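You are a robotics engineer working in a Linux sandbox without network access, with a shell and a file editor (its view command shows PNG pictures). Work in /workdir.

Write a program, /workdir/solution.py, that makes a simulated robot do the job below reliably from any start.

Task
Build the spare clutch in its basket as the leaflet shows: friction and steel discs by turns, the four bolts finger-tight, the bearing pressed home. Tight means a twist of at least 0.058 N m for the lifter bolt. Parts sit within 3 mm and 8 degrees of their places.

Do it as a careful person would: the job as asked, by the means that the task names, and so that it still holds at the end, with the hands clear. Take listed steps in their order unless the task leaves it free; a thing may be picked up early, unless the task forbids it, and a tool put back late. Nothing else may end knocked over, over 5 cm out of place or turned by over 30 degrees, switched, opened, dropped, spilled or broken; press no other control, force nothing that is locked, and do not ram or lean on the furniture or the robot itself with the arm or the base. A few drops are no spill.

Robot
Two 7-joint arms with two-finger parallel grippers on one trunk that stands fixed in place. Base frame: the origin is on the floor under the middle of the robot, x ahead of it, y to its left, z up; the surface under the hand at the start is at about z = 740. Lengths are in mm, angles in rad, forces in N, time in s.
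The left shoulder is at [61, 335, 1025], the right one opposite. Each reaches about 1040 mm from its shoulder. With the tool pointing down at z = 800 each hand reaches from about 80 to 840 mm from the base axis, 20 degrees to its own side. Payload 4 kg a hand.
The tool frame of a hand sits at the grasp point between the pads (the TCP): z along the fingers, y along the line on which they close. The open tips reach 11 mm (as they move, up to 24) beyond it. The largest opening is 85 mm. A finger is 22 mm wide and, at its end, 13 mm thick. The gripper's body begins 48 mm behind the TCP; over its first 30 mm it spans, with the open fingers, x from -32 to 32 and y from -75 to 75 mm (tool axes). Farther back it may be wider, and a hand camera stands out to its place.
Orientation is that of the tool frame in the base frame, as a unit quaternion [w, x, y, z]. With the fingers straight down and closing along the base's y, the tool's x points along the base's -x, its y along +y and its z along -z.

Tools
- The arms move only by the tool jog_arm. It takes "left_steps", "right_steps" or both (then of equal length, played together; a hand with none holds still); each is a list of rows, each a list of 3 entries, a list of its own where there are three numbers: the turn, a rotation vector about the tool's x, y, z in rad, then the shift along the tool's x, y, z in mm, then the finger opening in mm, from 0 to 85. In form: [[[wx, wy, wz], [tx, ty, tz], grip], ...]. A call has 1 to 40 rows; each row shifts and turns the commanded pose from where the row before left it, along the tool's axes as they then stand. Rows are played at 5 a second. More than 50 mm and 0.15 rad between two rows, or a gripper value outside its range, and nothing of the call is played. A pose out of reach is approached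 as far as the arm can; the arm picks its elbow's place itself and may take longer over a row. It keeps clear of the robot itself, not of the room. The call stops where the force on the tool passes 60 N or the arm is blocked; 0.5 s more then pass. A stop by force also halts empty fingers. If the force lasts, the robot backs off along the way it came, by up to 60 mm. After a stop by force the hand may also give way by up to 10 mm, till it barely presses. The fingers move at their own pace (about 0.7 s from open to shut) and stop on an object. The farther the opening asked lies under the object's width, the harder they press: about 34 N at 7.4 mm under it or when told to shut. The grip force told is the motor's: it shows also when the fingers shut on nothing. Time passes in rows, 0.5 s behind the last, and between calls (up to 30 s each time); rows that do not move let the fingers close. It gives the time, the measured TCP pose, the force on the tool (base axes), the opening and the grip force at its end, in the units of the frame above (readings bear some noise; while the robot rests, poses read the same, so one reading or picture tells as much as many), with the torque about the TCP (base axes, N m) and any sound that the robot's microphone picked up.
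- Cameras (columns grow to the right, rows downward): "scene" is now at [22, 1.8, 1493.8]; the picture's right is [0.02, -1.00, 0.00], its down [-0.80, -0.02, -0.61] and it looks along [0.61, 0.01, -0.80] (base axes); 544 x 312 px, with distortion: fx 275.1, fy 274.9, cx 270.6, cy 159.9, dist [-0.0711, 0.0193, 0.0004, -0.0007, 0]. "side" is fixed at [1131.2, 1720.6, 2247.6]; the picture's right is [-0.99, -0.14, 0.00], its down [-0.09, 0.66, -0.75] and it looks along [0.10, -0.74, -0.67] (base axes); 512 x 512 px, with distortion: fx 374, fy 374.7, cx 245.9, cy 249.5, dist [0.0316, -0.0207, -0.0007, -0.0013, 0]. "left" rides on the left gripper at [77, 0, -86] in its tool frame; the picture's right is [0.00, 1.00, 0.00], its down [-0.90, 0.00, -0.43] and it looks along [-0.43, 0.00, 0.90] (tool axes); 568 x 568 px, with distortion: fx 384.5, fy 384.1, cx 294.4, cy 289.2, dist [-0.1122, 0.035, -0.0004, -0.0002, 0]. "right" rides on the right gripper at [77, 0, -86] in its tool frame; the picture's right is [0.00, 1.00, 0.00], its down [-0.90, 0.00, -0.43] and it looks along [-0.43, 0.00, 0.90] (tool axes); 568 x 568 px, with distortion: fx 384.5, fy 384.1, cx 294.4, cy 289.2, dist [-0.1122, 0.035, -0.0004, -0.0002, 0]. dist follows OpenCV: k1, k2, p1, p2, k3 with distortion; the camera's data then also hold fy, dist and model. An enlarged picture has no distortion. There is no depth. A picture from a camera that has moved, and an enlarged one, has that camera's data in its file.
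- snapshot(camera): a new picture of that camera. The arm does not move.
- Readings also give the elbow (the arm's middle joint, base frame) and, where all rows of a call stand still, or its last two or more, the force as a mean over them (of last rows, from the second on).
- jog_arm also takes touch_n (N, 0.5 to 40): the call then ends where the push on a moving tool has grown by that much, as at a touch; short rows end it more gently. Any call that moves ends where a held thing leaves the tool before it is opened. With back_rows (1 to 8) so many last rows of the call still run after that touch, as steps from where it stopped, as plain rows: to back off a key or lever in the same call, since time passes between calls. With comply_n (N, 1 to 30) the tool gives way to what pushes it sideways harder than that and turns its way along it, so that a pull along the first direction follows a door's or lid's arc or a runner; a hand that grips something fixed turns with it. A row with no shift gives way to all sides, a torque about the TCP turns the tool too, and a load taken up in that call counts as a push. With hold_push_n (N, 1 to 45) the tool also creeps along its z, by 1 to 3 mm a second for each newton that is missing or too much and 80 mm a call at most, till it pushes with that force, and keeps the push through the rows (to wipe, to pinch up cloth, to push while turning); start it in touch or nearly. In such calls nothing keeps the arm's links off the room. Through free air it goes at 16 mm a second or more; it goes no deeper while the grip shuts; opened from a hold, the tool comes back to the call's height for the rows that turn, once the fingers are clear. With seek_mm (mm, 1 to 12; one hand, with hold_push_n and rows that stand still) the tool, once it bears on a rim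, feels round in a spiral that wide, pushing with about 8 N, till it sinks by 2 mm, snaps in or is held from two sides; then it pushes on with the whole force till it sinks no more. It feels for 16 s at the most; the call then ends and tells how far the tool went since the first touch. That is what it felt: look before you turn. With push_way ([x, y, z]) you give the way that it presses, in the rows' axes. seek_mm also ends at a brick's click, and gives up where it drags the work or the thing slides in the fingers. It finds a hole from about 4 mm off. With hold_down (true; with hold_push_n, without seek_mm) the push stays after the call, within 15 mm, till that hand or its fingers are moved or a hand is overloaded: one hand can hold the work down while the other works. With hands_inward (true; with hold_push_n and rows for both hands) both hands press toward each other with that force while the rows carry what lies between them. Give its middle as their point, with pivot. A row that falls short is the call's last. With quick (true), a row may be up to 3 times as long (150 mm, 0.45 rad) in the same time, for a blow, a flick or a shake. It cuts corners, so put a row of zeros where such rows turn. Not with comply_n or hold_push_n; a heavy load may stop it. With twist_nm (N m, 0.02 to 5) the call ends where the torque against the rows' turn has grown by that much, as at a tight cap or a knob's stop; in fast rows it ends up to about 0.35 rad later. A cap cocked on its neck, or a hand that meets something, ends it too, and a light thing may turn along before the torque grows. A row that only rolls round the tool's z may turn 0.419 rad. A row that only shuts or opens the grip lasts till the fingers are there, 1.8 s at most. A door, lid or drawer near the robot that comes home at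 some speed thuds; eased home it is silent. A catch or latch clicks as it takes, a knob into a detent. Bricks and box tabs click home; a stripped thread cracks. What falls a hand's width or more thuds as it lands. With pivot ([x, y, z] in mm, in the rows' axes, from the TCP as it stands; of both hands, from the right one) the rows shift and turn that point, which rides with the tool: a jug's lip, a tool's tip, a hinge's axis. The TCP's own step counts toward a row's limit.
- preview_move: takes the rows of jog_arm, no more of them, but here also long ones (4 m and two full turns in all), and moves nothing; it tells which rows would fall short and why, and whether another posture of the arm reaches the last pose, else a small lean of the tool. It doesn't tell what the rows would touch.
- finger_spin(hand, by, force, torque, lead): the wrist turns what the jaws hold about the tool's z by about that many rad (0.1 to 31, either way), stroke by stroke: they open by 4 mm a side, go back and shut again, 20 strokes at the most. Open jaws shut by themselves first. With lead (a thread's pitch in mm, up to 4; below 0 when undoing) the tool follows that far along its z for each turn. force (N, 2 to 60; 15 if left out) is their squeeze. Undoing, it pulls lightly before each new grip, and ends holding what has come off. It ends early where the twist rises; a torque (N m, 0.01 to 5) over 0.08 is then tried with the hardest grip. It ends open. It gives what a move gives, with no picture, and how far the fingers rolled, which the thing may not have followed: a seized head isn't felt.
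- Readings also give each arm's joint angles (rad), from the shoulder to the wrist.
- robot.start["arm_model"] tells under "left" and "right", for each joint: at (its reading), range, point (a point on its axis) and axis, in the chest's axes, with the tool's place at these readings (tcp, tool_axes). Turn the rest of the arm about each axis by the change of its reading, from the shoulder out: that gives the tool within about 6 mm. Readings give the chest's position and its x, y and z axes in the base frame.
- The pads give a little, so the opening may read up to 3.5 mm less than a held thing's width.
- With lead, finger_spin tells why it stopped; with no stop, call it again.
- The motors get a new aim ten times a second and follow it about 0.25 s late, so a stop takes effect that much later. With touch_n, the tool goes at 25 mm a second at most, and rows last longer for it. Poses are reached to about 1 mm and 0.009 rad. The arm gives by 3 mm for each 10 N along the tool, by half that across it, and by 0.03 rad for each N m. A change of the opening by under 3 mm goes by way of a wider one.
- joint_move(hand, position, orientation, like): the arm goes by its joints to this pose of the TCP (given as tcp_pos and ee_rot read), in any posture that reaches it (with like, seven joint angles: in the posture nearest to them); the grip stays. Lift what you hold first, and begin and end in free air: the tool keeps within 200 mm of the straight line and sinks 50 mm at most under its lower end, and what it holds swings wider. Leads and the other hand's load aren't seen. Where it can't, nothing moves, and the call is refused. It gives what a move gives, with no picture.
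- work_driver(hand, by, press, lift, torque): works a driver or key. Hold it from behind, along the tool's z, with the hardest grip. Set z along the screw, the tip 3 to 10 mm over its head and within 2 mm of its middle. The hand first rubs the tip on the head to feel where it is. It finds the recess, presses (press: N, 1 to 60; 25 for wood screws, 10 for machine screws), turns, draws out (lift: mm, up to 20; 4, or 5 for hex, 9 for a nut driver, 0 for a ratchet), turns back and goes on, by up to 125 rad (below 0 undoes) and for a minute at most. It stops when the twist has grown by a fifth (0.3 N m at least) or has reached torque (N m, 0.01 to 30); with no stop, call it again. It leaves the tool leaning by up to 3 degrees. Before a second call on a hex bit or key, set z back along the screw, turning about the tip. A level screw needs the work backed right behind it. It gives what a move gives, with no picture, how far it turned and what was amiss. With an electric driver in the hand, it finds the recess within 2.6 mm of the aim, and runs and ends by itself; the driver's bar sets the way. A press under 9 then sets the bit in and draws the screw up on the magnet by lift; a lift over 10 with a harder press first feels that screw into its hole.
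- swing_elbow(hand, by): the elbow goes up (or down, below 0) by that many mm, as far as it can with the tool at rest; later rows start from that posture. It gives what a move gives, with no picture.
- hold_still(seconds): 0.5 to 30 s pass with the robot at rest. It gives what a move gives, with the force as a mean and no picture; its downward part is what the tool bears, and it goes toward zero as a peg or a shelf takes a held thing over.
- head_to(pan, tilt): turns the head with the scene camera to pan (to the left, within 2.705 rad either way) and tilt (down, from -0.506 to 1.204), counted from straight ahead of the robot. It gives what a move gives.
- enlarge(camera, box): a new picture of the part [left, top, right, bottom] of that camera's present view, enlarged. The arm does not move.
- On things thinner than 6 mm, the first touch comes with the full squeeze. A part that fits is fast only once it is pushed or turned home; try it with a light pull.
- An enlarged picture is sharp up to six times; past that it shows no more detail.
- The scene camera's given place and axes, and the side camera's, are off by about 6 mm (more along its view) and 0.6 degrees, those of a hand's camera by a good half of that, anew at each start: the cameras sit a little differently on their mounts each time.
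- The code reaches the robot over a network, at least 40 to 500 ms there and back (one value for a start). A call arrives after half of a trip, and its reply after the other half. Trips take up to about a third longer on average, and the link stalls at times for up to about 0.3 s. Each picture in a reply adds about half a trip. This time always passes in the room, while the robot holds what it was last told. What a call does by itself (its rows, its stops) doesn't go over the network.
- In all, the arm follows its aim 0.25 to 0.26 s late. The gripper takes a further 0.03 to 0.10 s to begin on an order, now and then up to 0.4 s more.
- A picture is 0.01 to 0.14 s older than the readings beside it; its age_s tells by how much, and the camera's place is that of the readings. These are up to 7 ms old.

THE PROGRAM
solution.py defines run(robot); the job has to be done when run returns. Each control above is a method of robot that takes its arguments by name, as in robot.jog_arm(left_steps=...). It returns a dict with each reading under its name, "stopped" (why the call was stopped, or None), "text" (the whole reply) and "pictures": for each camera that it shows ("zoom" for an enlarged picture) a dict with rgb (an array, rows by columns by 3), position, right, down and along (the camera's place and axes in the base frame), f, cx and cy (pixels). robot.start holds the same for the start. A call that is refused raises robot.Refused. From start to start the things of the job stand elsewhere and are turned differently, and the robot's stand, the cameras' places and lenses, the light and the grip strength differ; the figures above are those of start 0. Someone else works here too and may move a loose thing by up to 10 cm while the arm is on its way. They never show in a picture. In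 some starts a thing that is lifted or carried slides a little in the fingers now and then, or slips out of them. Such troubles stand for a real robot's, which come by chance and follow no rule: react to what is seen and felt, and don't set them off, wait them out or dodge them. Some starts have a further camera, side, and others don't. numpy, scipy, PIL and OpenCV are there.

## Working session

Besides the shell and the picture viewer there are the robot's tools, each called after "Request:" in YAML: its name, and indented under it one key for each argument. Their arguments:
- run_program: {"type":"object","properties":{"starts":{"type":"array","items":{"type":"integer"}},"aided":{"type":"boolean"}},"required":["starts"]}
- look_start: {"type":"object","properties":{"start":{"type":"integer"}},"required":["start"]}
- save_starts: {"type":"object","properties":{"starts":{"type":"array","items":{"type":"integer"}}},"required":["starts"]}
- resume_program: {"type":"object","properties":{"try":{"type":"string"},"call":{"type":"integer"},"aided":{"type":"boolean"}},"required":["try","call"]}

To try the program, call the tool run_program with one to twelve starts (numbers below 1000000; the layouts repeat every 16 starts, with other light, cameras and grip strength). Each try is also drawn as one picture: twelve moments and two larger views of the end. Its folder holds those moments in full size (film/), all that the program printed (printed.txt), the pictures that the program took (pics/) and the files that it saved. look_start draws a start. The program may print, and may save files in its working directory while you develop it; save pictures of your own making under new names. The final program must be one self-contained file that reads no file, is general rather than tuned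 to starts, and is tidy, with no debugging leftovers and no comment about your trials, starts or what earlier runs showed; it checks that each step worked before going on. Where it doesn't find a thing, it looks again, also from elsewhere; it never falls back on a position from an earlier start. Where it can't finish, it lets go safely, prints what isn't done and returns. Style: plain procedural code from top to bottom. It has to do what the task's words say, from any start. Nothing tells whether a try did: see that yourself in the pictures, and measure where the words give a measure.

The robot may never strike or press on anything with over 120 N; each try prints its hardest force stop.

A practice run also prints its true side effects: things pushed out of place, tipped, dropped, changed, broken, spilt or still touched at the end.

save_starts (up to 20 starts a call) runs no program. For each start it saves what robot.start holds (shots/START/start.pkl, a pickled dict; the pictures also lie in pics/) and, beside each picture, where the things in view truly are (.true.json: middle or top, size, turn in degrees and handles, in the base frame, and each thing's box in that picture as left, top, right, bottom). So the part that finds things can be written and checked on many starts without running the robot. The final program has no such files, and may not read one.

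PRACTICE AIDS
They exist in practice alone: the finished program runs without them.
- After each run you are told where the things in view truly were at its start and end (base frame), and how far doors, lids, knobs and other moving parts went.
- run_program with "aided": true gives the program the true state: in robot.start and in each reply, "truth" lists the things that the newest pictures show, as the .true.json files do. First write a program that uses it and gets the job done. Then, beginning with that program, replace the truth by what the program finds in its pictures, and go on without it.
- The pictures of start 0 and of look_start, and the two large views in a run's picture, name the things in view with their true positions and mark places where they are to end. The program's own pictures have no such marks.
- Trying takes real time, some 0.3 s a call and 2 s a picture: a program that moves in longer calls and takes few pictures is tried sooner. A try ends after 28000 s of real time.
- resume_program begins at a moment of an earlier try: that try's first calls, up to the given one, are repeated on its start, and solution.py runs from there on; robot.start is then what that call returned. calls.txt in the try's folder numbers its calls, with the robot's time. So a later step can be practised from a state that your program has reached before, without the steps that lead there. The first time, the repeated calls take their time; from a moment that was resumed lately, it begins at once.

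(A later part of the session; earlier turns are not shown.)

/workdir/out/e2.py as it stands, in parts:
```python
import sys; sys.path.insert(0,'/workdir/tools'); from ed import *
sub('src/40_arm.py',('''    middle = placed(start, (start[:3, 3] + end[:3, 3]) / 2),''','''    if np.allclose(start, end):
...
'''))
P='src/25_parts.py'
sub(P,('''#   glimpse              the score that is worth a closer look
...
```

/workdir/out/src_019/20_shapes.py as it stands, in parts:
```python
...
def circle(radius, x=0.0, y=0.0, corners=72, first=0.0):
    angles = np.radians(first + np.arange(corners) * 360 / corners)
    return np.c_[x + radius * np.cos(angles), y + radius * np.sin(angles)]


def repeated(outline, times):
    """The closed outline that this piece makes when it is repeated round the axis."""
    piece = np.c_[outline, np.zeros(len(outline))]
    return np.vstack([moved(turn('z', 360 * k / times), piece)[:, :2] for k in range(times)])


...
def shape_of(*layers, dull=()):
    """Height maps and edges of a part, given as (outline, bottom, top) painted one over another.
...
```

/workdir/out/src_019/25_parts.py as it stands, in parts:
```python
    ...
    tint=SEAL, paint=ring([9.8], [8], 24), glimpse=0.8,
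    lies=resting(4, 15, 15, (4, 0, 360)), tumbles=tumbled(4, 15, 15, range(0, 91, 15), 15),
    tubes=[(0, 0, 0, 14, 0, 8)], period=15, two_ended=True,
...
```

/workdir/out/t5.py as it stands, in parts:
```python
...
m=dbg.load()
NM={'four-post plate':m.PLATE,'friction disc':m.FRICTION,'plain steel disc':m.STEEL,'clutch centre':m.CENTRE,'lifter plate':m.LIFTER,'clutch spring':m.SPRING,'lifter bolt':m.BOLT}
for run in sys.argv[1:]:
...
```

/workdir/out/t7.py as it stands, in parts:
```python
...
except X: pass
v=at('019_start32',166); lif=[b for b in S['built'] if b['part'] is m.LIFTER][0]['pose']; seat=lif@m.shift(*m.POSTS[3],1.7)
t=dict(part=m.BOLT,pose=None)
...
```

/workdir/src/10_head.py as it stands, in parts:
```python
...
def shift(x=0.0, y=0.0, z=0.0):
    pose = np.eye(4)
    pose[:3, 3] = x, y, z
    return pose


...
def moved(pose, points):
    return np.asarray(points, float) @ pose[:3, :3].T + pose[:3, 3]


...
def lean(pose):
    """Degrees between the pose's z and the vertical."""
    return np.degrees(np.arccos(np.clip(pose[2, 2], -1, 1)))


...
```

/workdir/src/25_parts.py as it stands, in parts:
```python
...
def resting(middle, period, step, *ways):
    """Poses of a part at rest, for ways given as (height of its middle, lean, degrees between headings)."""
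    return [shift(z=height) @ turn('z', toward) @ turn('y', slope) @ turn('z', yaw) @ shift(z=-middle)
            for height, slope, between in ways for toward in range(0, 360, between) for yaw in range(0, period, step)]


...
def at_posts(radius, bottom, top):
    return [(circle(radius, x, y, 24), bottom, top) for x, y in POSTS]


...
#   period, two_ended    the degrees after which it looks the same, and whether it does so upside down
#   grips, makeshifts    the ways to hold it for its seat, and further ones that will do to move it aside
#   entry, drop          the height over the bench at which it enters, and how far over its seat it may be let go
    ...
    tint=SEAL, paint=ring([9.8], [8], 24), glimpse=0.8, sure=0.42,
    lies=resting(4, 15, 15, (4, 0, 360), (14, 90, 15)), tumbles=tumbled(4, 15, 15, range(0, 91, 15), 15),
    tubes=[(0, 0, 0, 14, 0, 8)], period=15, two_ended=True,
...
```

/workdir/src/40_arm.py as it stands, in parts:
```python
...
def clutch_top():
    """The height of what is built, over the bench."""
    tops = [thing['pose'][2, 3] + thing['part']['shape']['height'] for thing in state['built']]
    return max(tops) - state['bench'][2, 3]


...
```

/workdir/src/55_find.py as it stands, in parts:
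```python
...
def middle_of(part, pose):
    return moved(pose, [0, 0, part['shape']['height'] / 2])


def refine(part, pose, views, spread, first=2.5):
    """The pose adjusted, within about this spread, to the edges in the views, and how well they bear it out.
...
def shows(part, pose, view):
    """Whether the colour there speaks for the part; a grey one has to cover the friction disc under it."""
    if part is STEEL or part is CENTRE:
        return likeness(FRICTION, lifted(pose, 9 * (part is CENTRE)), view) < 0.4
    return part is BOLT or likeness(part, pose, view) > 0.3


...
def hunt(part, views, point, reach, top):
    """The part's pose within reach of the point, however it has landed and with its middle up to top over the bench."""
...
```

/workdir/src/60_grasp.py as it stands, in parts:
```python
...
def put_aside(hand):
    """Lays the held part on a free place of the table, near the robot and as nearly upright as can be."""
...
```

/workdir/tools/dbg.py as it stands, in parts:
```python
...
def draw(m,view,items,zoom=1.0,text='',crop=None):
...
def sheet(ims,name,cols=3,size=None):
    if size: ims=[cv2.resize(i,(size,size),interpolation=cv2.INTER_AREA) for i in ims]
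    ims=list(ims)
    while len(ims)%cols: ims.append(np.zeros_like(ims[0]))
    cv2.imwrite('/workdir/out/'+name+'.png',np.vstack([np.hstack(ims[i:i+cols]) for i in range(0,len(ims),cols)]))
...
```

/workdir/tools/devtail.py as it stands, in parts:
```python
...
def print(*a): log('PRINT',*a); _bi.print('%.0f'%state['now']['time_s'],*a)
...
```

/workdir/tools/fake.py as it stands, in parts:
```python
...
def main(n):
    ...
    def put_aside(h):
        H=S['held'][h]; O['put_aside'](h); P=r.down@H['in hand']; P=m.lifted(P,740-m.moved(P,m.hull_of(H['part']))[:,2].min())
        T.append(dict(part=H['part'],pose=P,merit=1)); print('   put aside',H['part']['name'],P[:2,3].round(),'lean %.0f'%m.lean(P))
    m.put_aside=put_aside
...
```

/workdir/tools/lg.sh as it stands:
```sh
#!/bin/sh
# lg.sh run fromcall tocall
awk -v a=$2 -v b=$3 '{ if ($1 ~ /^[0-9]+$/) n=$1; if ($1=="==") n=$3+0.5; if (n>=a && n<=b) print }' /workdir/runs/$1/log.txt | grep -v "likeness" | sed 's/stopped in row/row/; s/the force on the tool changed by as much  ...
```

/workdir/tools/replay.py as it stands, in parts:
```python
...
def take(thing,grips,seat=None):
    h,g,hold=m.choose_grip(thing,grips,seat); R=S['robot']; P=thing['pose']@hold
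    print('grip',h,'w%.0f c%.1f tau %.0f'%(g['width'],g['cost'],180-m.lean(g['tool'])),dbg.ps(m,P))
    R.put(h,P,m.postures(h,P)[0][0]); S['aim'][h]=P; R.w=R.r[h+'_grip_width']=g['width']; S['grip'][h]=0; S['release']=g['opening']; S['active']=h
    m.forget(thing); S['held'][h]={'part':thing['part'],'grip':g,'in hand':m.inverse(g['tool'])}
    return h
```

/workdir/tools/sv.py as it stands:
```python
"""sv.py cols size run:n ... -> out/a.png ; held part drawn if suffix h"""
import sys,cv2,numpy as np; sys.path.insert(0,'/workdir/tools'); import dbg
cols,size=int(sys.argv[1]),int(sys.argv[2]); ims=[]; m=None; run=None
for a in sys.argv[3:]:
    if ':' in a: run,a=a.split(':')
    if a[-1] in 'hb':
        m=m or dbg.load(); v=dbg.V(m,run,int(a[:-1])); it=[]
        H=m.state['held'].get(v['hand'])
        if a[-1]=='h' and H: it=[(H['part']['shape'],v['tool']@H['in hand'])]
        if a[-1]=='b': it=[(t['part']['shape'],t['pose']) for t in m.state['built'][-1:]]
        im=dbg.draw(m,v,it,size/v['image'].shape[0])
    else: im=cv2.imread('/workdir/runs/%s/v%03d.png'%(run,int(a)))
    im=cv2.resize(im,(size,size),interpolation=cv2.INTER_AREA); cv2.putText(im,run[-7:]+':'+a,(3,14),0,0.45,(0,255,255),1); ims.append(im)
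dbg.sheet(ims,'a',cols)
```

```bash
cd /workdir; grep -n "ASTRAY" runs/019_start3[258]/log.txt | grep "BOLT\|SPRING\|LIFTER" | cut -c1-110 | awk '!s[$1 $2]++' | awk -F: '{k=$1} c[k]++<4' ; cat > out/t9.py <<'E'
import sys,time; sys.path.insert(0,'/workdir/tools'); from replay import *
for run,ns,part,nm in (('019_start44',(94,95),m.CENTRE,'centre'),('019_start38',(160,161),m.CENTRE,'centre'),('019_start35',(151,152),m.LIFTER,'lifter plate'),('019_start32',(159,160),m.LIFTER,'lifter plate')):
    vs=[at(run,n) for n in ns]; S['barred']={h:[] for h in m.HANDS}
    k=[i for i,t in enumerate(S['built']) if t['part'] is part][0]; seat=S['built'][k]['pose']; del S['built'][k:]
    c=[t for t in vs[-1]['d']['truth'] if nm in t['name']]
    t0=time.time(); r=part['shape']['radius']
    pose,s=m.hunt(part,vs,m.moved(S['bench'],[0,0,50]),75+0.7*r,m.clutch_top()+15+part['shape']['height']/2)
    print(run,dbg.ps(m,pose),'lean %.0f'%m.lean(pose),'%.2f'%s,m.middle_of(part,pose).round(),[(t['centre'],t['tilt']) for t in c],'%.0f s'%(time.time()-t0),'seat shows',m.shows(part,seat,vs[0]),flush=True)
    th=dict(part=part,pose=pose)
    try:
        try: h=take(th,part['grips'],seat)
        except m.NoGrip: h=take(th,part['makeshifts']); m.put_aside(h)
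    except m.Trouble as e: print(e)
E
OMP_NUM_THREADS=1 python out/t9.py > out/t9.txt 2>&1 & OMP_NUM_THREADS=1 python out/t5.py 019_start32 019_start33 019_start35 019_start38 019_start40 019_start44; wait; cat out/t9.txt
```

```text
runs/019_start32/log.txt:527:ASTRAY SPRING OK [85, 86] (539.3 -14.3 795.2 h86.7 l39.4) [([3.0, -24.0, 68.0], 4
runs/019_start32/log.txt:771:ASTRAY LIFTER OK [117, 118] None []
runs/019_start32/log.txt:857:ASTRAY BOLT OK [130, 131] (555.1 26.4 824.5 h17.7 l0.7) [([18.0, 7.0, 95.0], 0)]
runs/019_start32/log.txt:1065:ASTRAY BOLT MISS [159, 160] None [([26.0, -86.0, 6.0], 94)]
runs/019_start35/log.txt:599:ASTRAY SPRING OK [92, 93] None []
runs/019_start35/log.txt:711:ASTRAY SPRING OK [112, 113] None []
runs/019_start35/log.txt:798:ASTRAY LIFTER OK [125, 126] None []
runs/019_start35/log.txt:892:ASTRAY BOLT OK [141, 142] (499.9 -20.9 798.3 h15.1 l2.3) [([15.0, -38.0, 69.0], 0
runs/019_start38/log.txt:544:ASTRAY SPRING OK [88, 89] None []
runs/019_start38/log.txt:589:ASTRAY SPRING OK [96, 97] (596.7 -25.1 790.4 h-7.7 l64.9) [([27.0, 1.0, 57.0], 69
runs/019_start38/log.txt:861:ASTRAY SPRING OK [137, 138] None []
runs/019_start38/log.txt:948:ASTRAY LIFTER OK [150, 151] (582.2 -25.9 813.5 h91.6 l1.7) [([-1.0, 2.0, 79.0], 2
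019_start32 18 false [('bearing', array([ 693., -336.]), np.float64(1.13)), ('bearing', array([569.,  87.]), np.float64(0.81))] missed [] off [] hints {'bearing': 5, 'bolt': 5} 2.0 s/view
019_start33 17 false [('bearing', array([ 933., -257.]), np.float64(1.11))] missed [] off [] hints {'bolt': 3} 1.8 s/view
019_start35 17 false [('bearing', array([ 655., -301.]), np.float64(1.08))] missed [] off [] hints {'bolt': 5, 'bearing': 1} 1.5 s/view
019_start38 21 false [('bearing', array([662., -91.]), np.float64(1.0)), ('bearing', array([645., -62.]), np.float64(0.77)), ('bearing', array([ 934., -364.]), np.float64(1.07)), ('bearing', array([571.,  38.]), np.float64(0.81)), ('bearing', array([647.,   1.]), np.float64(0.77))] missed [] off [] hints {'bearing': 3, 'bolt': 2} 1.7 s/view
019_start40 17 false [('bearing', array([ 766., -263.]), np.float64(1.11)), ('bearing', array([675., 139.]), np.float64(0.78))] missed [('bolt', (751.0, -216.0, 751.0))] off [] hints {'bolt': 4, 'bearing': 1} 1.4 s/view
019_start44 17 false [('bearing', array([ 715., -335.]), np.float64(1.11))] missed [] off [] hints {'bearing': 4, 'bolt': 4} 1.3 s/view
Traceback (most recent call last):
  File "/workdir/out/t9.py", line 8, in <module>
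    print(run,dbg.ps(m,pose),'lean %.0f'%m.lean(pose),'%.2f'%s,m.middle_of(part,pose).round(),[(t['centre'],t['tilt']) for t in c],'%.0f s'%(time.time()-t0),'seat shows',m.shows(part,seat,vs[0]),flush=True)
              ~~~~~~^^^^^^^^
  File "/workdir/tools/dbg.py", line 84, in ps
    def ps(m,P): return '(%.1f %.1f %.1f h%.1f l%.1f)'%(*P[:3,3],m.heading(P) if P[2,2]>0 else m.heading(P@m.DOWN),min(m.lean(P),180-m.lean(P)))
                                                         ~^^^^^^
TypeError: 'NoneType' object is not subscriptable
```

```bash
cd /workdir; python - <<'E'
import sys; sys.path.insert(0,'/workdir/tools'); from ed import *
sub('src/25_parts.py',("lies=resting(4, 15, 15, (4, 0, 360), (14, 90, 15)),","lies=resting(4, 15, 15, (4, 0, 360)),"))
sub('out/t9.py',("    print(run,dbg","    if pose is None: print(run,None); continue\n    print(run,dbg"))
E
OMP_NUM_THREADS=1 python out/t9.py 2>&1 | cut -c1-220; tools/lg.sh 019_start32 520 545 170 | grep "pic v\|LIFTER\|LIF(" | head -20; python tools/sv.py 4 300 019_start44:94 95 019_start38:160 161
```

```text
019_start44 None
019_start38 (584.7 -27.7 817.5 h83.0 l10.2) lean 10 0.16 [586. -26. 829.] [([674.0, -94.0, 762.0], 16)] 22 s seat shows False
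grip right w26 c0.0 tau 0 (588.8 -23.4 850.5 h173.0 l10.2)
019_start35 (484.1 19.2 814.0 h1.1 l0.4) lean 0 0.52 [484.  19. 819.] [([485.0, 20.0, 825.0], 180)] 18 s seat shows True
grip right w51 c0.0 tau 0 (484.2 19.4 837.0 h91.1 l0.4)
019_start32 (536.9 20.6 829.2 h-0.9 l0.1) lean 180 0.50 [537.  21. 825.] [([536.0, 21.0, 825.0], 180)] 17 s seat shows True
grip right w72 c40.0 tau 120 (540.9 16.4 837.0 h134.0 l60.1)
   jog right (540.9 16.4 853.0 h134.0 l60.1) 0.28774159976498126
   jm right (548.0 -94.7 900.5 h134.0 l60.1) dq [-0.2 -0.1  0.   0.1  0.1  0.1  0.1] q [ 0.1  1.2  0.   0.8 -0.8  1.9 -0.8] off 3 sink 0
   jm right (478.0 -164.7 900.5 h90.1 l60.0) dq [ 0.7 -0.2  0.   0.4  1.4 -0.1 -1.7] q [ 0.8  1.   0.   1.2  0.7  1.7 -2.6] off 81 sink 63
   jm right (555.6 -206.2 827.6 h90.1 l60.0) dq [-0.1  0.2  0.  -0.2  0.1 -0.1  0.1] q [ 0.7  1.2  0.   1.1  0.8  1.7 -2.5] off 3 sink 0
   jog right (555.6 -206.2 740.8 h90.1 l60.0) 0.4494311608579118
   jog right (555.6 -206.2 740.8 h90.1 l60.0) 0.4494311608579118
525 pic v134
refine -> LIFTER (535.4 19.2 815.1 h0.3 l0.0) from (536.6 20.1 815.1 h2.0 l0.0) 0.51 T[[ 1.4 -0.8] z[820.0, 829.0] y-180.0 t180]
527 pic v135
529 pic v136
532 pic v137
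543 pic v138
545 pic v139
```

View /workdir/out/a.png

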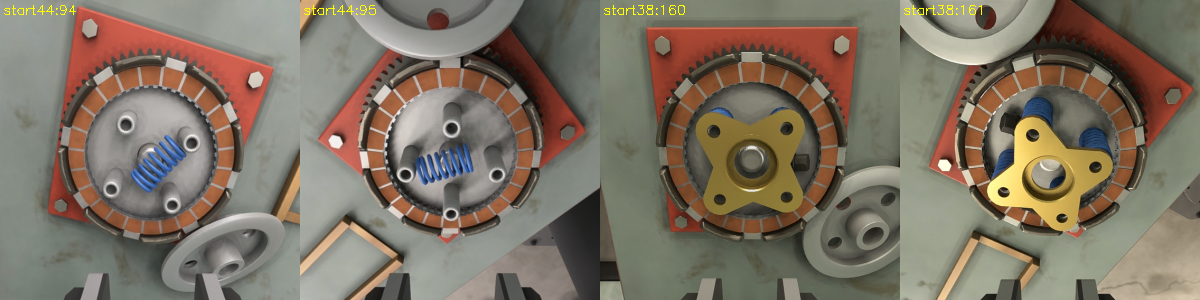

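```bash
cd /workdir; cat > out/t10.py <<'E'
import sys,time; sys.path.insert(0,'/workdir/tools'); from replay import *
ims=[]
for run,ns in (('019_start35',(151,152)),('019_start32',(159,160)),('019_start32',(134,)),('019_start41',(164,165))):
    vs=[at(run,n) for n in ns]; seat=[t for t in S['built'] if t['part'] is m.LIFTER][0]['pose']
    for R in (0,17,18,19,20):
        sh=m.shape_of((m.repeated(m.LOBE, 4), 5, 9), *([(m.circle(R),0,9)] if R else []),(m.circle(14.9), 0, 3), (m.circle(10), 0, 0), *m.at_posts(3.45, 0, 0))
        part=dict(m.LIFTER,shape=sh)
        a=m.refine(part,seat@m.shift(z=14)@m.DOWN,vs,m.FREE); b=m.refine(part,seat,vs,m.FREE)
        print(run,ns,R,'flipped %.2f upright %.2f'%(a[1],b[1]),dbg.ps(m,a[0]))
        if R==19: ims.append(dbg.draw(m,vs[0],[(sh,a[0])],2,crop=400))
dbg.sheet(ims,'a',4)
E
OMP_NUM_THREADS=1 python out/t10.py
```

```text
019_start35 (151, 152) 0 flipped 0.57 upright 0.52 (484.1 19.3 828.3 h1.0 l0.3)
019_start35 (151, 152) 17 flipped 0.68 upright 0.52 (484.1 19.3 828.2 h1.0 l0.4)
019_start35 (151, 152) 18 flipped 0.60 upright 0.52 (484.1 19.3 828.3 h1.0 l0.4)
019_start35 (151, 152) 19 flipped 0.57 upright 0.52 (484.1 19.3 828.3 h1.0 l0.3)
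019_start35 (151, 152) 20 flipped 0.56 upright 0.52 (484.1 19.3 828.3 h1.0 l0.3)
019_start32 (159, 160) 0 flipped 0.55 upright 0.46 (536.9 20.6 829.2 h-0.9 l0.1)
019_start32 (159, 160) 17 flipped 0.68 upright 0.46 (536.9 20.6 829.1 h-0.9 l0.2)
019_start32 (159, 160) 18 flipped 0.58 upright 0.46 (536.9 20.6 829.2 h-0.9 l0.2)
019_start32 (159, 160) 19 flipped 0.58 upright 0.46 (536.9 20.6 829.1 h-0.9 l0.1)
019_start32 (159, 160) 20 flipped 0.56 upright 0.46 (536.9 20.6 829.1 h-0.9 l0.0)
019_start32 (134,) 0 flipped 0.61 upright 0.51 (535.4 19.1 829.2 h0.3 l0.3)
019_start32 (134,) 17 flipped 0.75 upright 0.52 (535.4 19.2 829.2 h0.3 l0.2)
019_start32 (134,) 18 flipped 0.67 upright 0.52 (535.4 19.2 829.2 h0.3 l0.2)
019_start32 (134,) 19 flipped 0.63 upright 0.52 (535.4 19.2 829.2 h0.3 l0.2)
019_start32 (134,) 20 flipped 0.61 upright 0.52 (535.4 19.2 829.2 h0.3 l0.3)
019_start41 (164, 165) 0 flipped 0.44 upright 0.56 (436.0 68.8 828.8 h3.3 l0.9)
019_start41 (164, 165) 17 flipped 0.36 upright 0.58 (436.1 68.8 828.8 h3.2 l0.7)
019_start41 (164, 165) 18 flipped 0.34 upright 0.58 (436.1 68.8 828.8 h3.2 l1.0)
019_start41 (164, 165) 19 flipped 0.34 upright 0.58 (436.0 68.8 828.9 h3.2 l1.2)
019_start41 (164, 165) 20 flipped 0.32 upright 0.58 (436.1 68.8 828.9 h3.2 l1.1)
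```

View /workdir/out/a.png

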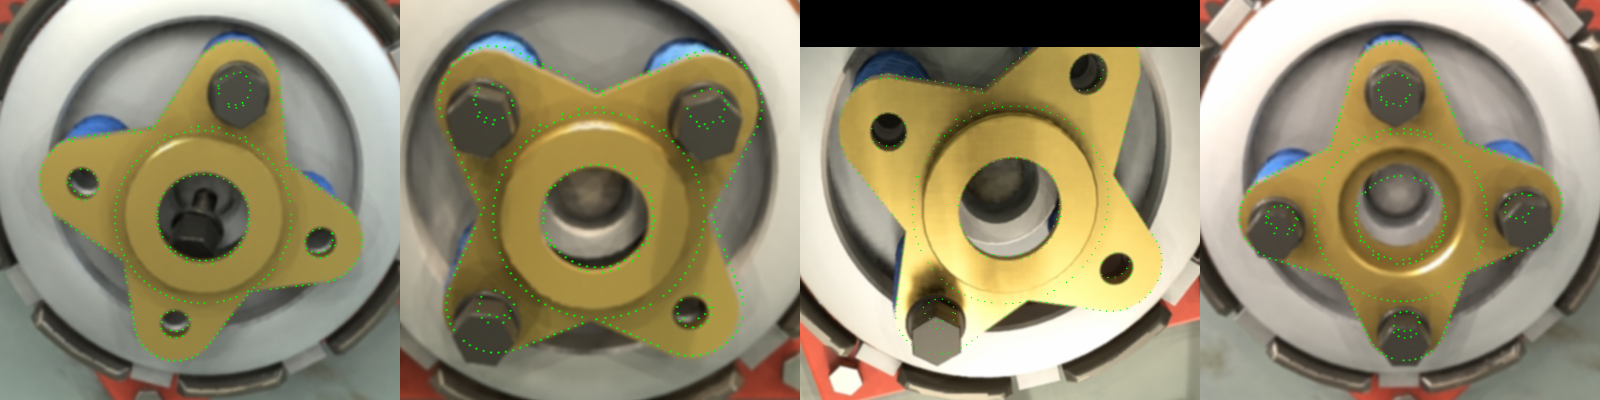

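```bash
cd /workdir && ls && wc -l src/* && cat tools/build.sh && cat src/10_head* src/20_shapes* src/25_parts*
```

```text
__pycache__
out
pics
runs
shots
solution.py
src
start0
tools
   91 src/10_head.py
  102 src/20_shapes.py
  155 src/25_parts.py
  162 src/30_vision.py
  324 src/40_arm.py
  124 src/50_look.py
  259 src/55_find.py
  252 src/60_grasp.py
  186 src/70_job.py
 1655 total
#!/bin/sh
cd /workdir; cat src/[1-8]*.py "$@" > solution.py; python -m py_compile solution.py
"""Builds the spare clutch in its basket, in the order that the leaflet shows.

Lengths are in mm and poses are 4 x 4 matrices.  A part's own frame has its
origin in the middle of its underside and z along its axis; the bench frame is
the basket's, with its origin on the table top.
"""
import re

import cv2
import numpy as np
from scipy import fft
from scipy.optimize import least_squares
from scipy.spatial.transform import Rotation

HANDS = ('left', 'right')
state = {}


class Trouble(Exception):
    """A step did not work out."""


class NoWay(Trouble):
    """The arm cannot be brought to a pose."""


class NoGrip(Trouble):
    """No grip suits a part as it lies."""


# ---------------------------------------------------------------- poses

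def shift(x=0.0, y=0.0, z=0.0):
    pose = np.eye(4)
    pose[:3, 3] = x, y, z
    return pose


def screw(move):
    """The pose for a shift followed by a rotation vector, six numbers in all."""
    pose = shift(*move[:3])
    pose[:3, :3] = cv2.Rodrigues(np.array(move[3:6], float))[0]
    return pose


def turn(axis, degrees):
    return screw(np.radians(degrees) * np.eye(6)[3 + 'xyz'.index(axis)])


def inverse(pose):
    return np.linalg.inv(pose)


def moved(pose, points):
    return np.asarray(points, float) @ pose[:3, :3].T + pose[:3, 3]


def placed(pose, position):
    """The pose with its origin put at the position."""
    return shift(*(position - pose[:3, 3])) @ pose


def about(pose, move):
    """The pose shifted and turned along the base axes, about its own origin."""
    return placed(screw(move) @ pose, pose[:3, 3] + move[:3])


def rotation_vector(pose):
    return Rotation.from_matrix(pose[..., :3, :3]).as_rotvec()


def lean(pose):
    """Degrees between the pose's z and the vertical."""
    return np.degrees(np.arccos(np.clip(pose[2, 2], -1, 1)))


def heading(pose):
    return np.degrees(np.arctan2(pose[1, 0] - pose[0, 1], pose[0, 0] + pose[1, 1]))


def wrapped(degrees, period):
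    return (degrees + period / 2) % period - period / 2


def apart(a, b):
    """Level distance between the origins of two poses."""
    return np.hypot(*(a[:2, 3] - b[:2, 3]))


DOWN = turn('y', 180)


# ---------------------------------------------------------------- shapes

CELL = 0.2


def circle(radius, x=0.0, y=0.0, corners=72, first=0.0):
    angles = np.radians(first + np.arange(corners) * 360 / corners)
    return np.c_[x + radius * np.cos(angles), y + radius * np.sin(angles)]


def repeated(outline, times):
    """The closed outline that this piece makes when it is repeated round the axis."""
    piece = np.c_[outline, np.zeros(len(outline))]
    return np.vstack([moved(turn('z', 360 * k / times), piece)[:, :2] for k in range(times)])


def toothed(inner, outer, width, teeth):
    """A circle with square teeth (or slots, where outer is the smaller radius)."""
    root = np.arcsin(width / 2 / inner)
    angles = np.linspace(root, 2 * np.pi / teeth - root, 7)
    tip = np.sqrt(outer ** 2 - width ** 2 / 4)
    return repeated(np.vstack([[[tip, -width / 2], [tip, width / 2]],
                               inner * np.c_[np.cos(angles), np.sin(angles)]]), teeth)


def cells(shape, points):
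    index = np.rint((points[..., :2] + shape['radius'] + 2) / CELL).astype(int)
    index = np.clip(index, 0, len(shape['top']) - 1)
    return index[..., 1], index[..., 0]


def shape_of(*layers, dull=()):
    """Height maps and edges of a part, given as (outline, bottom, top) painted one over another.

    The layers whose numbers are in dull hide what is behind them but show no edges to rely on.
    """
    radius = max(np.hypot(*outline.T).max() for outline, _, _ in layers)
    size = int((2 * radius + 4) / CELL) + 1
    shape = dict(radius=radius, height=max(top for _, _, top in layers), walls=[], sights={},
                 bottom=np.full((size, size), 999, np.float32), top=np.full((size, size), -999, np.float32))
    for outline, bottom, top in layers:
        corners = [np.rint((outline + radius + 2) / CELL * 16).astype(np.int32)]
        cv2.fillPoly(shape['bottom'], corners, bottom if top > bottom else 999, shift=4)
        cv2.fillPoly(shape['top'], corners, top if top > bottom else -999, shift=4)
    shape['spacing'] = np.clip(radius / 25, 0.5, 2.0)
    rims = []
    for outline in [layer[0] for number, layer in enumerate(layers) if number not in dull]:
        sides = np.roll(outline, -1, 0) - outline
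        run = np.r_[0, np.cumsum(np.hypot(*sides.T))]
        at = np.arange(0.5, int(run[-1] / shape['spacing'])) * run[-1] / int(run[-1] / shape['spacing'])
        side = np.searchsorted(run, at) - 1
        along = sides[side] / np.hypot(*sides[side].T)[:, None]
        points = outline[side] + along * (at - run[side])[:, None]
        outward = 0.35 * np.c_[along[:, 1], -along[:, 0]]
        for face, sign in (('top', 1), ('bottom', -1)):
            inside, outside = (sign * shape[face][cells(shape, points + way * outward)] for way in (-1, 1))
            proud, sunk = np.maximum(inside, outside), np.minimum(inside, outside)
            for level, shows in ((proud, proud - sunk > 0.05), (sunk, (proud - sunk > 2.5) & (sunk > -999))):
                rims.append(np.c_[points, sign * level, along, 0 * level][shows])
        inside, outside = cells(shape, points - outward), cells(shape, points + outward)
        low, high = np.median(shape['bottom'][inside]), np.median(shape['top'][inside])
        around_low, around_high = np.median(shape['bottom'][outside]), np.median(shape['top'][outside])
        for start, end in {(max(low, around_high), high), (low, min(high, around_low))}:
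            if end - start > 4:
                shape['walls'].append((outline, np.arange(start + 1, end - 0.5, shape['spacing'])))
    shape['rims'] = np.vstack(rims)
    shape['top'] = cv2.erode(shape['top'], np.ones((3, 3)))
    shape['bottom'] = cv2.dilate(shape['bottom'], np.ones((3, 3)))
    return shape


def edges_seen(shape, eye):
    """Points and directions of the edges that show from the eye, all in the part's frame."""
    edges = [shape['rims']]
    for outline, levels in shape['walls']:
        side, sight = np.roll(outline, -1, 0) - outline, eye[:2] - outline
        facing = side[:, 0] * sight[:, 1] > side[:, 1] * sight[:, 0]
        for x, y in outline[facing != np.roll(facing, 1)]:
            edges.append([[x, y, z, 0, 0, 1] for z in levels])
    edges = np.vstack(edges)
    sight = eye - edges[:, :3]
    sight /= np.linalg.norm(sight, axis=1, keepdims=True)
    depth = np.where(sight[:, 2] > 0, shape['height'] - edges[:, 2], edges[:, 2])
    length = np.clip(depth / (np.abs(sight[:, 2]) + 1e-6), 1, 2 * shape['radius'] + shape['height'])
    probes = edges[:, None, :3] + sight[:, None] * np.linspace(0.7, length, 22).T[..., None]
    cell = cells(shape, probes)
    covered = (probes[..., 2] < shape['top'][cell] - 0.1) & (probes[..., 2] > shape['bottom'][cell] + 0.1)
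    shown = ~covered.any(1) & (np.abs((sight * edges[:, 3:]).sum(1)) < 0.97)
    across = np.linalg.svd(eye[None])[2][1:]
    spots = np.rint(sight[shown] @ across.T * np.linalg.norm(eye) / shape['spacing']) @ [1, 4096]
    edges = edges[shown][np.unique(spots, return_index=True)[1]]
    return edges[:, :3], edges[:, 3:]



def edges_roughly_seen(shape, eye):
    """The edges that show from about that way, worked out once for each way."""
    way = tuple(np.rint(12 * eye / np.linalg.norm(eye)))
    if way not in shape['sights']:
        shape['sights'][way] = edges_seen(shape, 22 * np.array(way))
    return shape['sights'][way]


# ---------------------------------------------------------------- the parts

def ring(radii, levels, corners=36):
    return np.vstack([np.c_[circle(radius, corners=corners), np.full(corners, level)]
                      for radius in radii for level in levels])


def resting(middle, period, step, *ways):
    """Poses of a part at rest, for ways given as (height of its middle, lean, degrees between headings)."""
    return [shift(z=height) @ turn('z', toward) @ turn('y', slope) @ turn('z', yaw) @ shift(z=-middle)
            for height, slope, between in ways for toward in range(0, 360, between) for yaw in range(0, period, step)]


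def tumbled(middle, period, step, slopes, between):
    """Poses of a part with its middle at the origin that lean every way by these slopes."""
    counts = [max(1, round(360 * np.sin(np.radians(slope)) / between)) for slope in slopes]
    return resting(middle, period, step, *[(0, slope, -(-360 // count)) for slope, count in zip(slopes, counts)])


def tip_reach(opening):
    """How far the fingertips stand out beyond the TCP."""
    return np.sqrt(57 ** 2 - (opening / 2 - 6) ** 2) - 33


def grips(widths, tips, tilts, slides=(0,), rises=(0,), yaws=(0,), climb=0, sinks=(0,), cost=0):
    """Ways to hold a part, with the openings (holding, taking, letting go) in widths.

    The fingertips' middle is at one of the poses in tips, turned by a yaw about the part's axis or raised a little.
    The hand is tilted about the line on which it closes, which makes the tips climb, slid along the pads and sunk in.
    """
    width, opening, release = widths
    return [dict(width=width, opening=opening, release=release,
                 cost=cost + 0.25 * abs(tilt) + 0.8 * abs(slide) + 0.3 * abs(yaw) + 2 * rise ** 2 - sink,
                 tool=turn('z', yaw) @ tip @ shift(z=rise + climb * np.tan(np.radians(abs(tilt))))
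                 @ DOWN @ turn('y', tilt) @ shift(slide, 0, sink - tip_reach(width)))
            for tip in tips for tilt in either_way(*tilts) for slide in either_way(*slides)
            for yaw in either_way(*yaws) for rise in rises for sink in sinks]


def either_way(*amounts):
    return sorted({*amounts, *(-amount for amount in amounts)}, key=abs)


def at_posts(radius, bottom, top):
    return [(circle(radius, x, y, 24), bottom, top) for x, y in POSTS]


POSTS = circle(27, corners=4, first=45)
TILTS, SLIDES = (0, 12, 24, 36, 48), (0, 3.5, 7)
RED, ORANGE, SEAL, GOLD, BLUE = (1, -0.27), (1, -0.02), (1, -0.17), (1, 0.34), (-1, 0.0)
LEAFLET = shift(243) @ turn('y', 29)
FOOT = np.array([[70, -75], [70, 75], [-70, 75], [-70, -75]])
LOBE = np.vstack([[[21, 0]], circle(9.45, *POSTS[0], corners=24, first=-22.5)[:10]])
CENTRE_LAYERS = (circle(52), 11, 13.7), (circle(39.1), 0, 4), (circle(13.2), 0, 24), (circle(8.6), 0, 0)
ON_RACK = (13, 0, 360), (1, 0, 360), (8, 9, 45)

# What is known of each part:
#   shape, tint, paint   its edges, its colour and the points that show the colour
#   glimpse, sure        the score that is worth a closer look, and the support that shows it in its seat
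#   lies, tumbles        the poses in which it may lie on the table, and those in which it may land elsewhere
#   props                leaning poses from which it tips over right side up
#   tubes                (x, y, inner, outer, bottom, top) that fill it, as an obstacle
#   period, two_ended    the degrees after which it looks the same, and whether it does so upside down
#   grips, makeshifts    the ways to hold it for its seat, and further ones that will do to move it aside
#   entry, drop          the height over the bench at which it enters, and how far over its seat it may be let go
#   play, lean           how far beside its seat and how slanted it may end
BASKET = dict(
    shape=shape_of((FOOT, 0, 6), (circle(66), 0, 30), (circle(60), 0, 60), (circle(52), 0, 38),
                   (circle(8.25), 0, 57.5), (circle(6.7), 0, 59.5),
                   *[(circle(5.7, x, y, 6, 30), 0, 10.7) for x in (-59, 59) for y in (-64, 64)], dull=(1, 2, 3)),
    tint=RED, paint=np.array([[x, y, 6] for x in range(-66, 67, 6) for y in range(-72, 73, 6) if np.hypot(x, y) > 72]),
    tubes=[(0, 0, 0, 67, 0, 38), (0, 0, 54, 59, 0, 60), (0, 0, 0, 8.3, 0, 60)])
PLATE = dict(
    name='four-post plate',
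    shape=shape_of((circle(52), 0, 5), (circle(8.6), 0, 0), *at_posts(5.5, 0, 40), *at_posts(3, 0, 25)),
    tint=None, paint=ring([48], [5]), glimpse=0.3, sure=0.55,
    lies=resting(20, 90, 6, (20, 0, 360)), tumbles=tumbled(20, 90, 23, (0, 10, 20, 30), 11),
    tubes=[(0, 0, 0, 52, 0, 5)] + [(x, y, 0, 5.5, 0, 40) for x, y in POSTS], period=90,
    grips=grips((65, 78, 72), [shift(z=22) @ turn('z', 45)], TILTS[:4]),
    makeshifts=grips((49, 80, 70), [shift(z=22)], TILTS, yaws=(0, 15, 30)),
    entry=60, drop=0, play=2.4, lean=2.5)
FRICTION = dict(
    name='friction disc', shape=shape_of((toothed(53, 58, 11, 8), 0, 3), (circle(43.1), 0, 0)),
    tint=ORANGE, paint=ring([46, 50], [3]), glimpse=0.8, sure=0.42,
    lies=resting(1.5, 45, 9, *ON_RACK), tumbles=tumbled(1.5, 45, 23, range(0, 61, 10), 11),
    tubes=[(0, 0, 43, 58, 0, 3)], period=45,
    grips=grips((15, 24, 21), [shift(0, y, -4) for y in (-50, 50)], (0, 8, 16, 24), rises=(0, 2, 4.2),
                yaws=(0, 4, 8, 12), climb=-4),
    makeshifts=grips((12, 26, 22), [shift(0, y, 0) for y in (-49, 49)], TILTS, yaws=(0, 11, 22), sinks=(1, 4)),
    entry=60, drop=26, play=2.4, lean=2.5)
STEEL = dict(
    name='steel disc', shape=shape_of((circle(53), 0, 1.6), (circle(42.5), 0, 0)),
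    tint=None, paint=ring([48], [1.6]), glimpse=0.3, sure=0.42,
    lies=resting(0.8, 15, 15, *ON_RACK), tumbles=tumbled(0.8, 15, 15, range(0, 61, 7), 8),
    tubes=[(0, 0, 42.5, 53, 0, 1.6)], period=15,
    grips=grips((10.7, 21, 17), [shift(0, y, -3) for y in (-47.5, 47.5)], (0, 6, 12, 18), rises=(0, 1.6, 3.2),
                yaws=(0, 5), climb=-4),
    makeshifts=grips((10.7, 21, 17), [shift(0, y, 0) for y in (-47.5, 47.5)], TILTS[2:], sinks=(1, 4)),
    entry=60, drop=22, play=2.4, lean=2.5)
CENTRE = dict(
    name='clutch centre', shape=shape_of(*CENTRE_LAYERS, *at_posts(6.25, 0, 0)),
    tint=None, paint=ring([46], [14]), glimpse=0.3, sure=0.55,
    lies=resting(12, 90, 6, (12, 0, 360)), tumbles=tumbled(12, 90, 23, range(0, 61, 10), 11),
    tubes=[(0, 0, 0, 52, 0, 4), (0, 0, 39, 52, 0, 14), (0, 0, 0, 13.2, 0, 24)], period=90,
    grips=grips((26.5, 42, 34), [shift(z=10)], TILTS[:4], SLIDES, climb=5),
    makeshifts=grips((26.5, 38, 34), [shift(z=12)], TILTS, yaws=(0, 15, 30, 45), climb=5),
    entry=78, drop=3, play=2.4, lean=2.5)
CORE = dict(shape=shape_of(*CENTRE_LAYERS, *at_posts(5.5, 0, 34), *at_posts(3, 0, 19)), tubes=[])
SPRING = dict(
    name='spring', shape=shape_of((circle(8.85, corners=36), 0, 32), (circle(6.4, corners=36), 0, 0)),
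    tint=BLUE, paint=ring([7.5], [4, 12, 20, 28], 12), glimpse=0.8, sure=0.42,
    lies=resting(16, 15, 15, (16, 0, 360), (9, 90, 10)), tumbles=tumbled(16, 15, 15, range(0, 91, 15), 15),
    tubes=[(0, 0, 0, 9, 0, 32)], period=15, two_ended=True,
    grips=grips((17.5, 32, 24), [shift(z=22)], TILTS, SLIDES, (0, 2.5))
    + grips((17.5, 28, 24), [shift(z=26)], (60, 75, 90), sinks=(4, 7), cost=12),
    makeshifts=grips((17.5, 24, 24), [shift(z=z) for z in (16, 24, 32)], range(0, 91, 15), sinks=(3, 6)),
    entry=78, drop=14, play=2.4, lean=7)
LIFTER = dict(
    name='lifter plate',
    shape=shape_of((repeated(LOBE, 4), 5, 9), (circle(14.9), 0, 3), (circle(10), 0, 0), *at_posts(3.45, 0, 0)),
    tint=GOLD, paint=np.vstack([ring([18], [9], 16), ring([33], [9], 8)[1::2]]), glimpse=0.8, sure=0.68,
    lies=resting(4.5, 90, 6, (4.5, 0, 360), (4.5, 180, 360)), props=resting(4.5, 90, 45, (30, 45, 30), (34, 60, 30)),
    tumbles=tumbled(4.5, 90, 15, (0, 15, 30, 45, 135, 150, 165, 180), 16),
    tubes=[(0, 0, 0, 18, 0, 9)] + [(k * x, k * y, 0, r, 5, 9) for x, y in POSTS for k, r in ((1, 9.5), (0.6, 13))],
    period=90,
    grips=grips((51.3, 66, 60), [shift(z=2.5)], (0, 6, 12))
    + grips((72, 84, 80), [shift(z=3.5) @ turn('z', 45)], TILTS, SLIDES, climb=3, cost=6),
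    makeshifts=grips((60, 84, 80), [shift(z=3.5)], TILTS, SLIDES, yaws=(0, 15, 30), climb=3)
    + grips((72, 84, 80), [shift(z=7) @ DOWN @ turn('z', 45)], (60,), (10,), sinks=(3,), cost=20),
    entry=80, drop=1, play=1.4, lean=3.5)
BOLT = dict(
    name='bolt', shape=shape_of((circle(6.4, corners=36), 11.6, 13.1), (circle(5.65, corners=6), 11.6, 21.3),
                                (circle(2.95, corners=24), 0, 21.3)),
    tint='dark', paint=ring([3.5], [13, 16, 19], 8), glimpse=0.6, sure=0.42,
    lies=resting(13, 60, 15, (13, 0, 360))
    + resting(13, 60, 30, (12, 27, 30), (6.5, 73, 12), (6.3, 99, 12), (8.3, 180, 360)),
    tumbles=tumbled(10.6, 60, 60, range(0, 181, 20), 18),
    tubes=[(0, 0, 0, 6.4, 0, 13.1), (0, 0, 0, 5.7, 0, 21.3)], period=60,
    grips=grips((10, 24, 18), [shift(z=13.8)], TILTS, SLIDES, (0, 2.5), (0, 15, 30), climb=3.5)
    + grips((10, 24, 18), [shift(z=25.7)], (73, 90), yaws=(0, 15, 30), sinks=(3, 5, 7), cost=-20),
    makeshifts=grips((10, 20, 18), [shift(z=z) for z in (6, 16, 24)], range(0, 151, 15), yaws=(0, 20), sinks=(3,))
    + grips((10, 17, 17), [shift(z=z) for z in (4, 17)], range(45, 136, 15), (8,), yaws=(0, 20), sinks=(2,), cost=20),
    entry=84, drop=2, play=2.4, lean=12)
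BEARING = dict(
    name='bearing',
    shape=shape_of((circle(13.8), 0, 8), (circle(11.5), 0, 7.7), (circle(8.2), 0, 8), (circle(6), 0, 0)),
    tint=SEAL, paint=ring([9.8], [8], 24), glimpse=0.8, sure=0.42,
    lies=resting(4, 15, 15, (4, 0, 360)), tumbles=tumbled(4, 15, 15, range(0, 91, 15), 15),
    tubes=[(0, 0, 0, 14, 0, 8)], period=15, two_ended=True,
    grips=grips((27, 42, 34), [shift(z=2.5)], TILTS, SLIDES, climb=3),
    makeshifts=grips((27, 36, 34), [shift(z=z) for z in (4, 8)], range(0, 91, 15), SLIDES, sinks=(3,)),
    entry=84, drop=2, play=2.4, lean=25)
PARTS = CENTRE, PLATE, FRICTION, STEEL, LIFTER, SPRING, BEARING, BOLT
```

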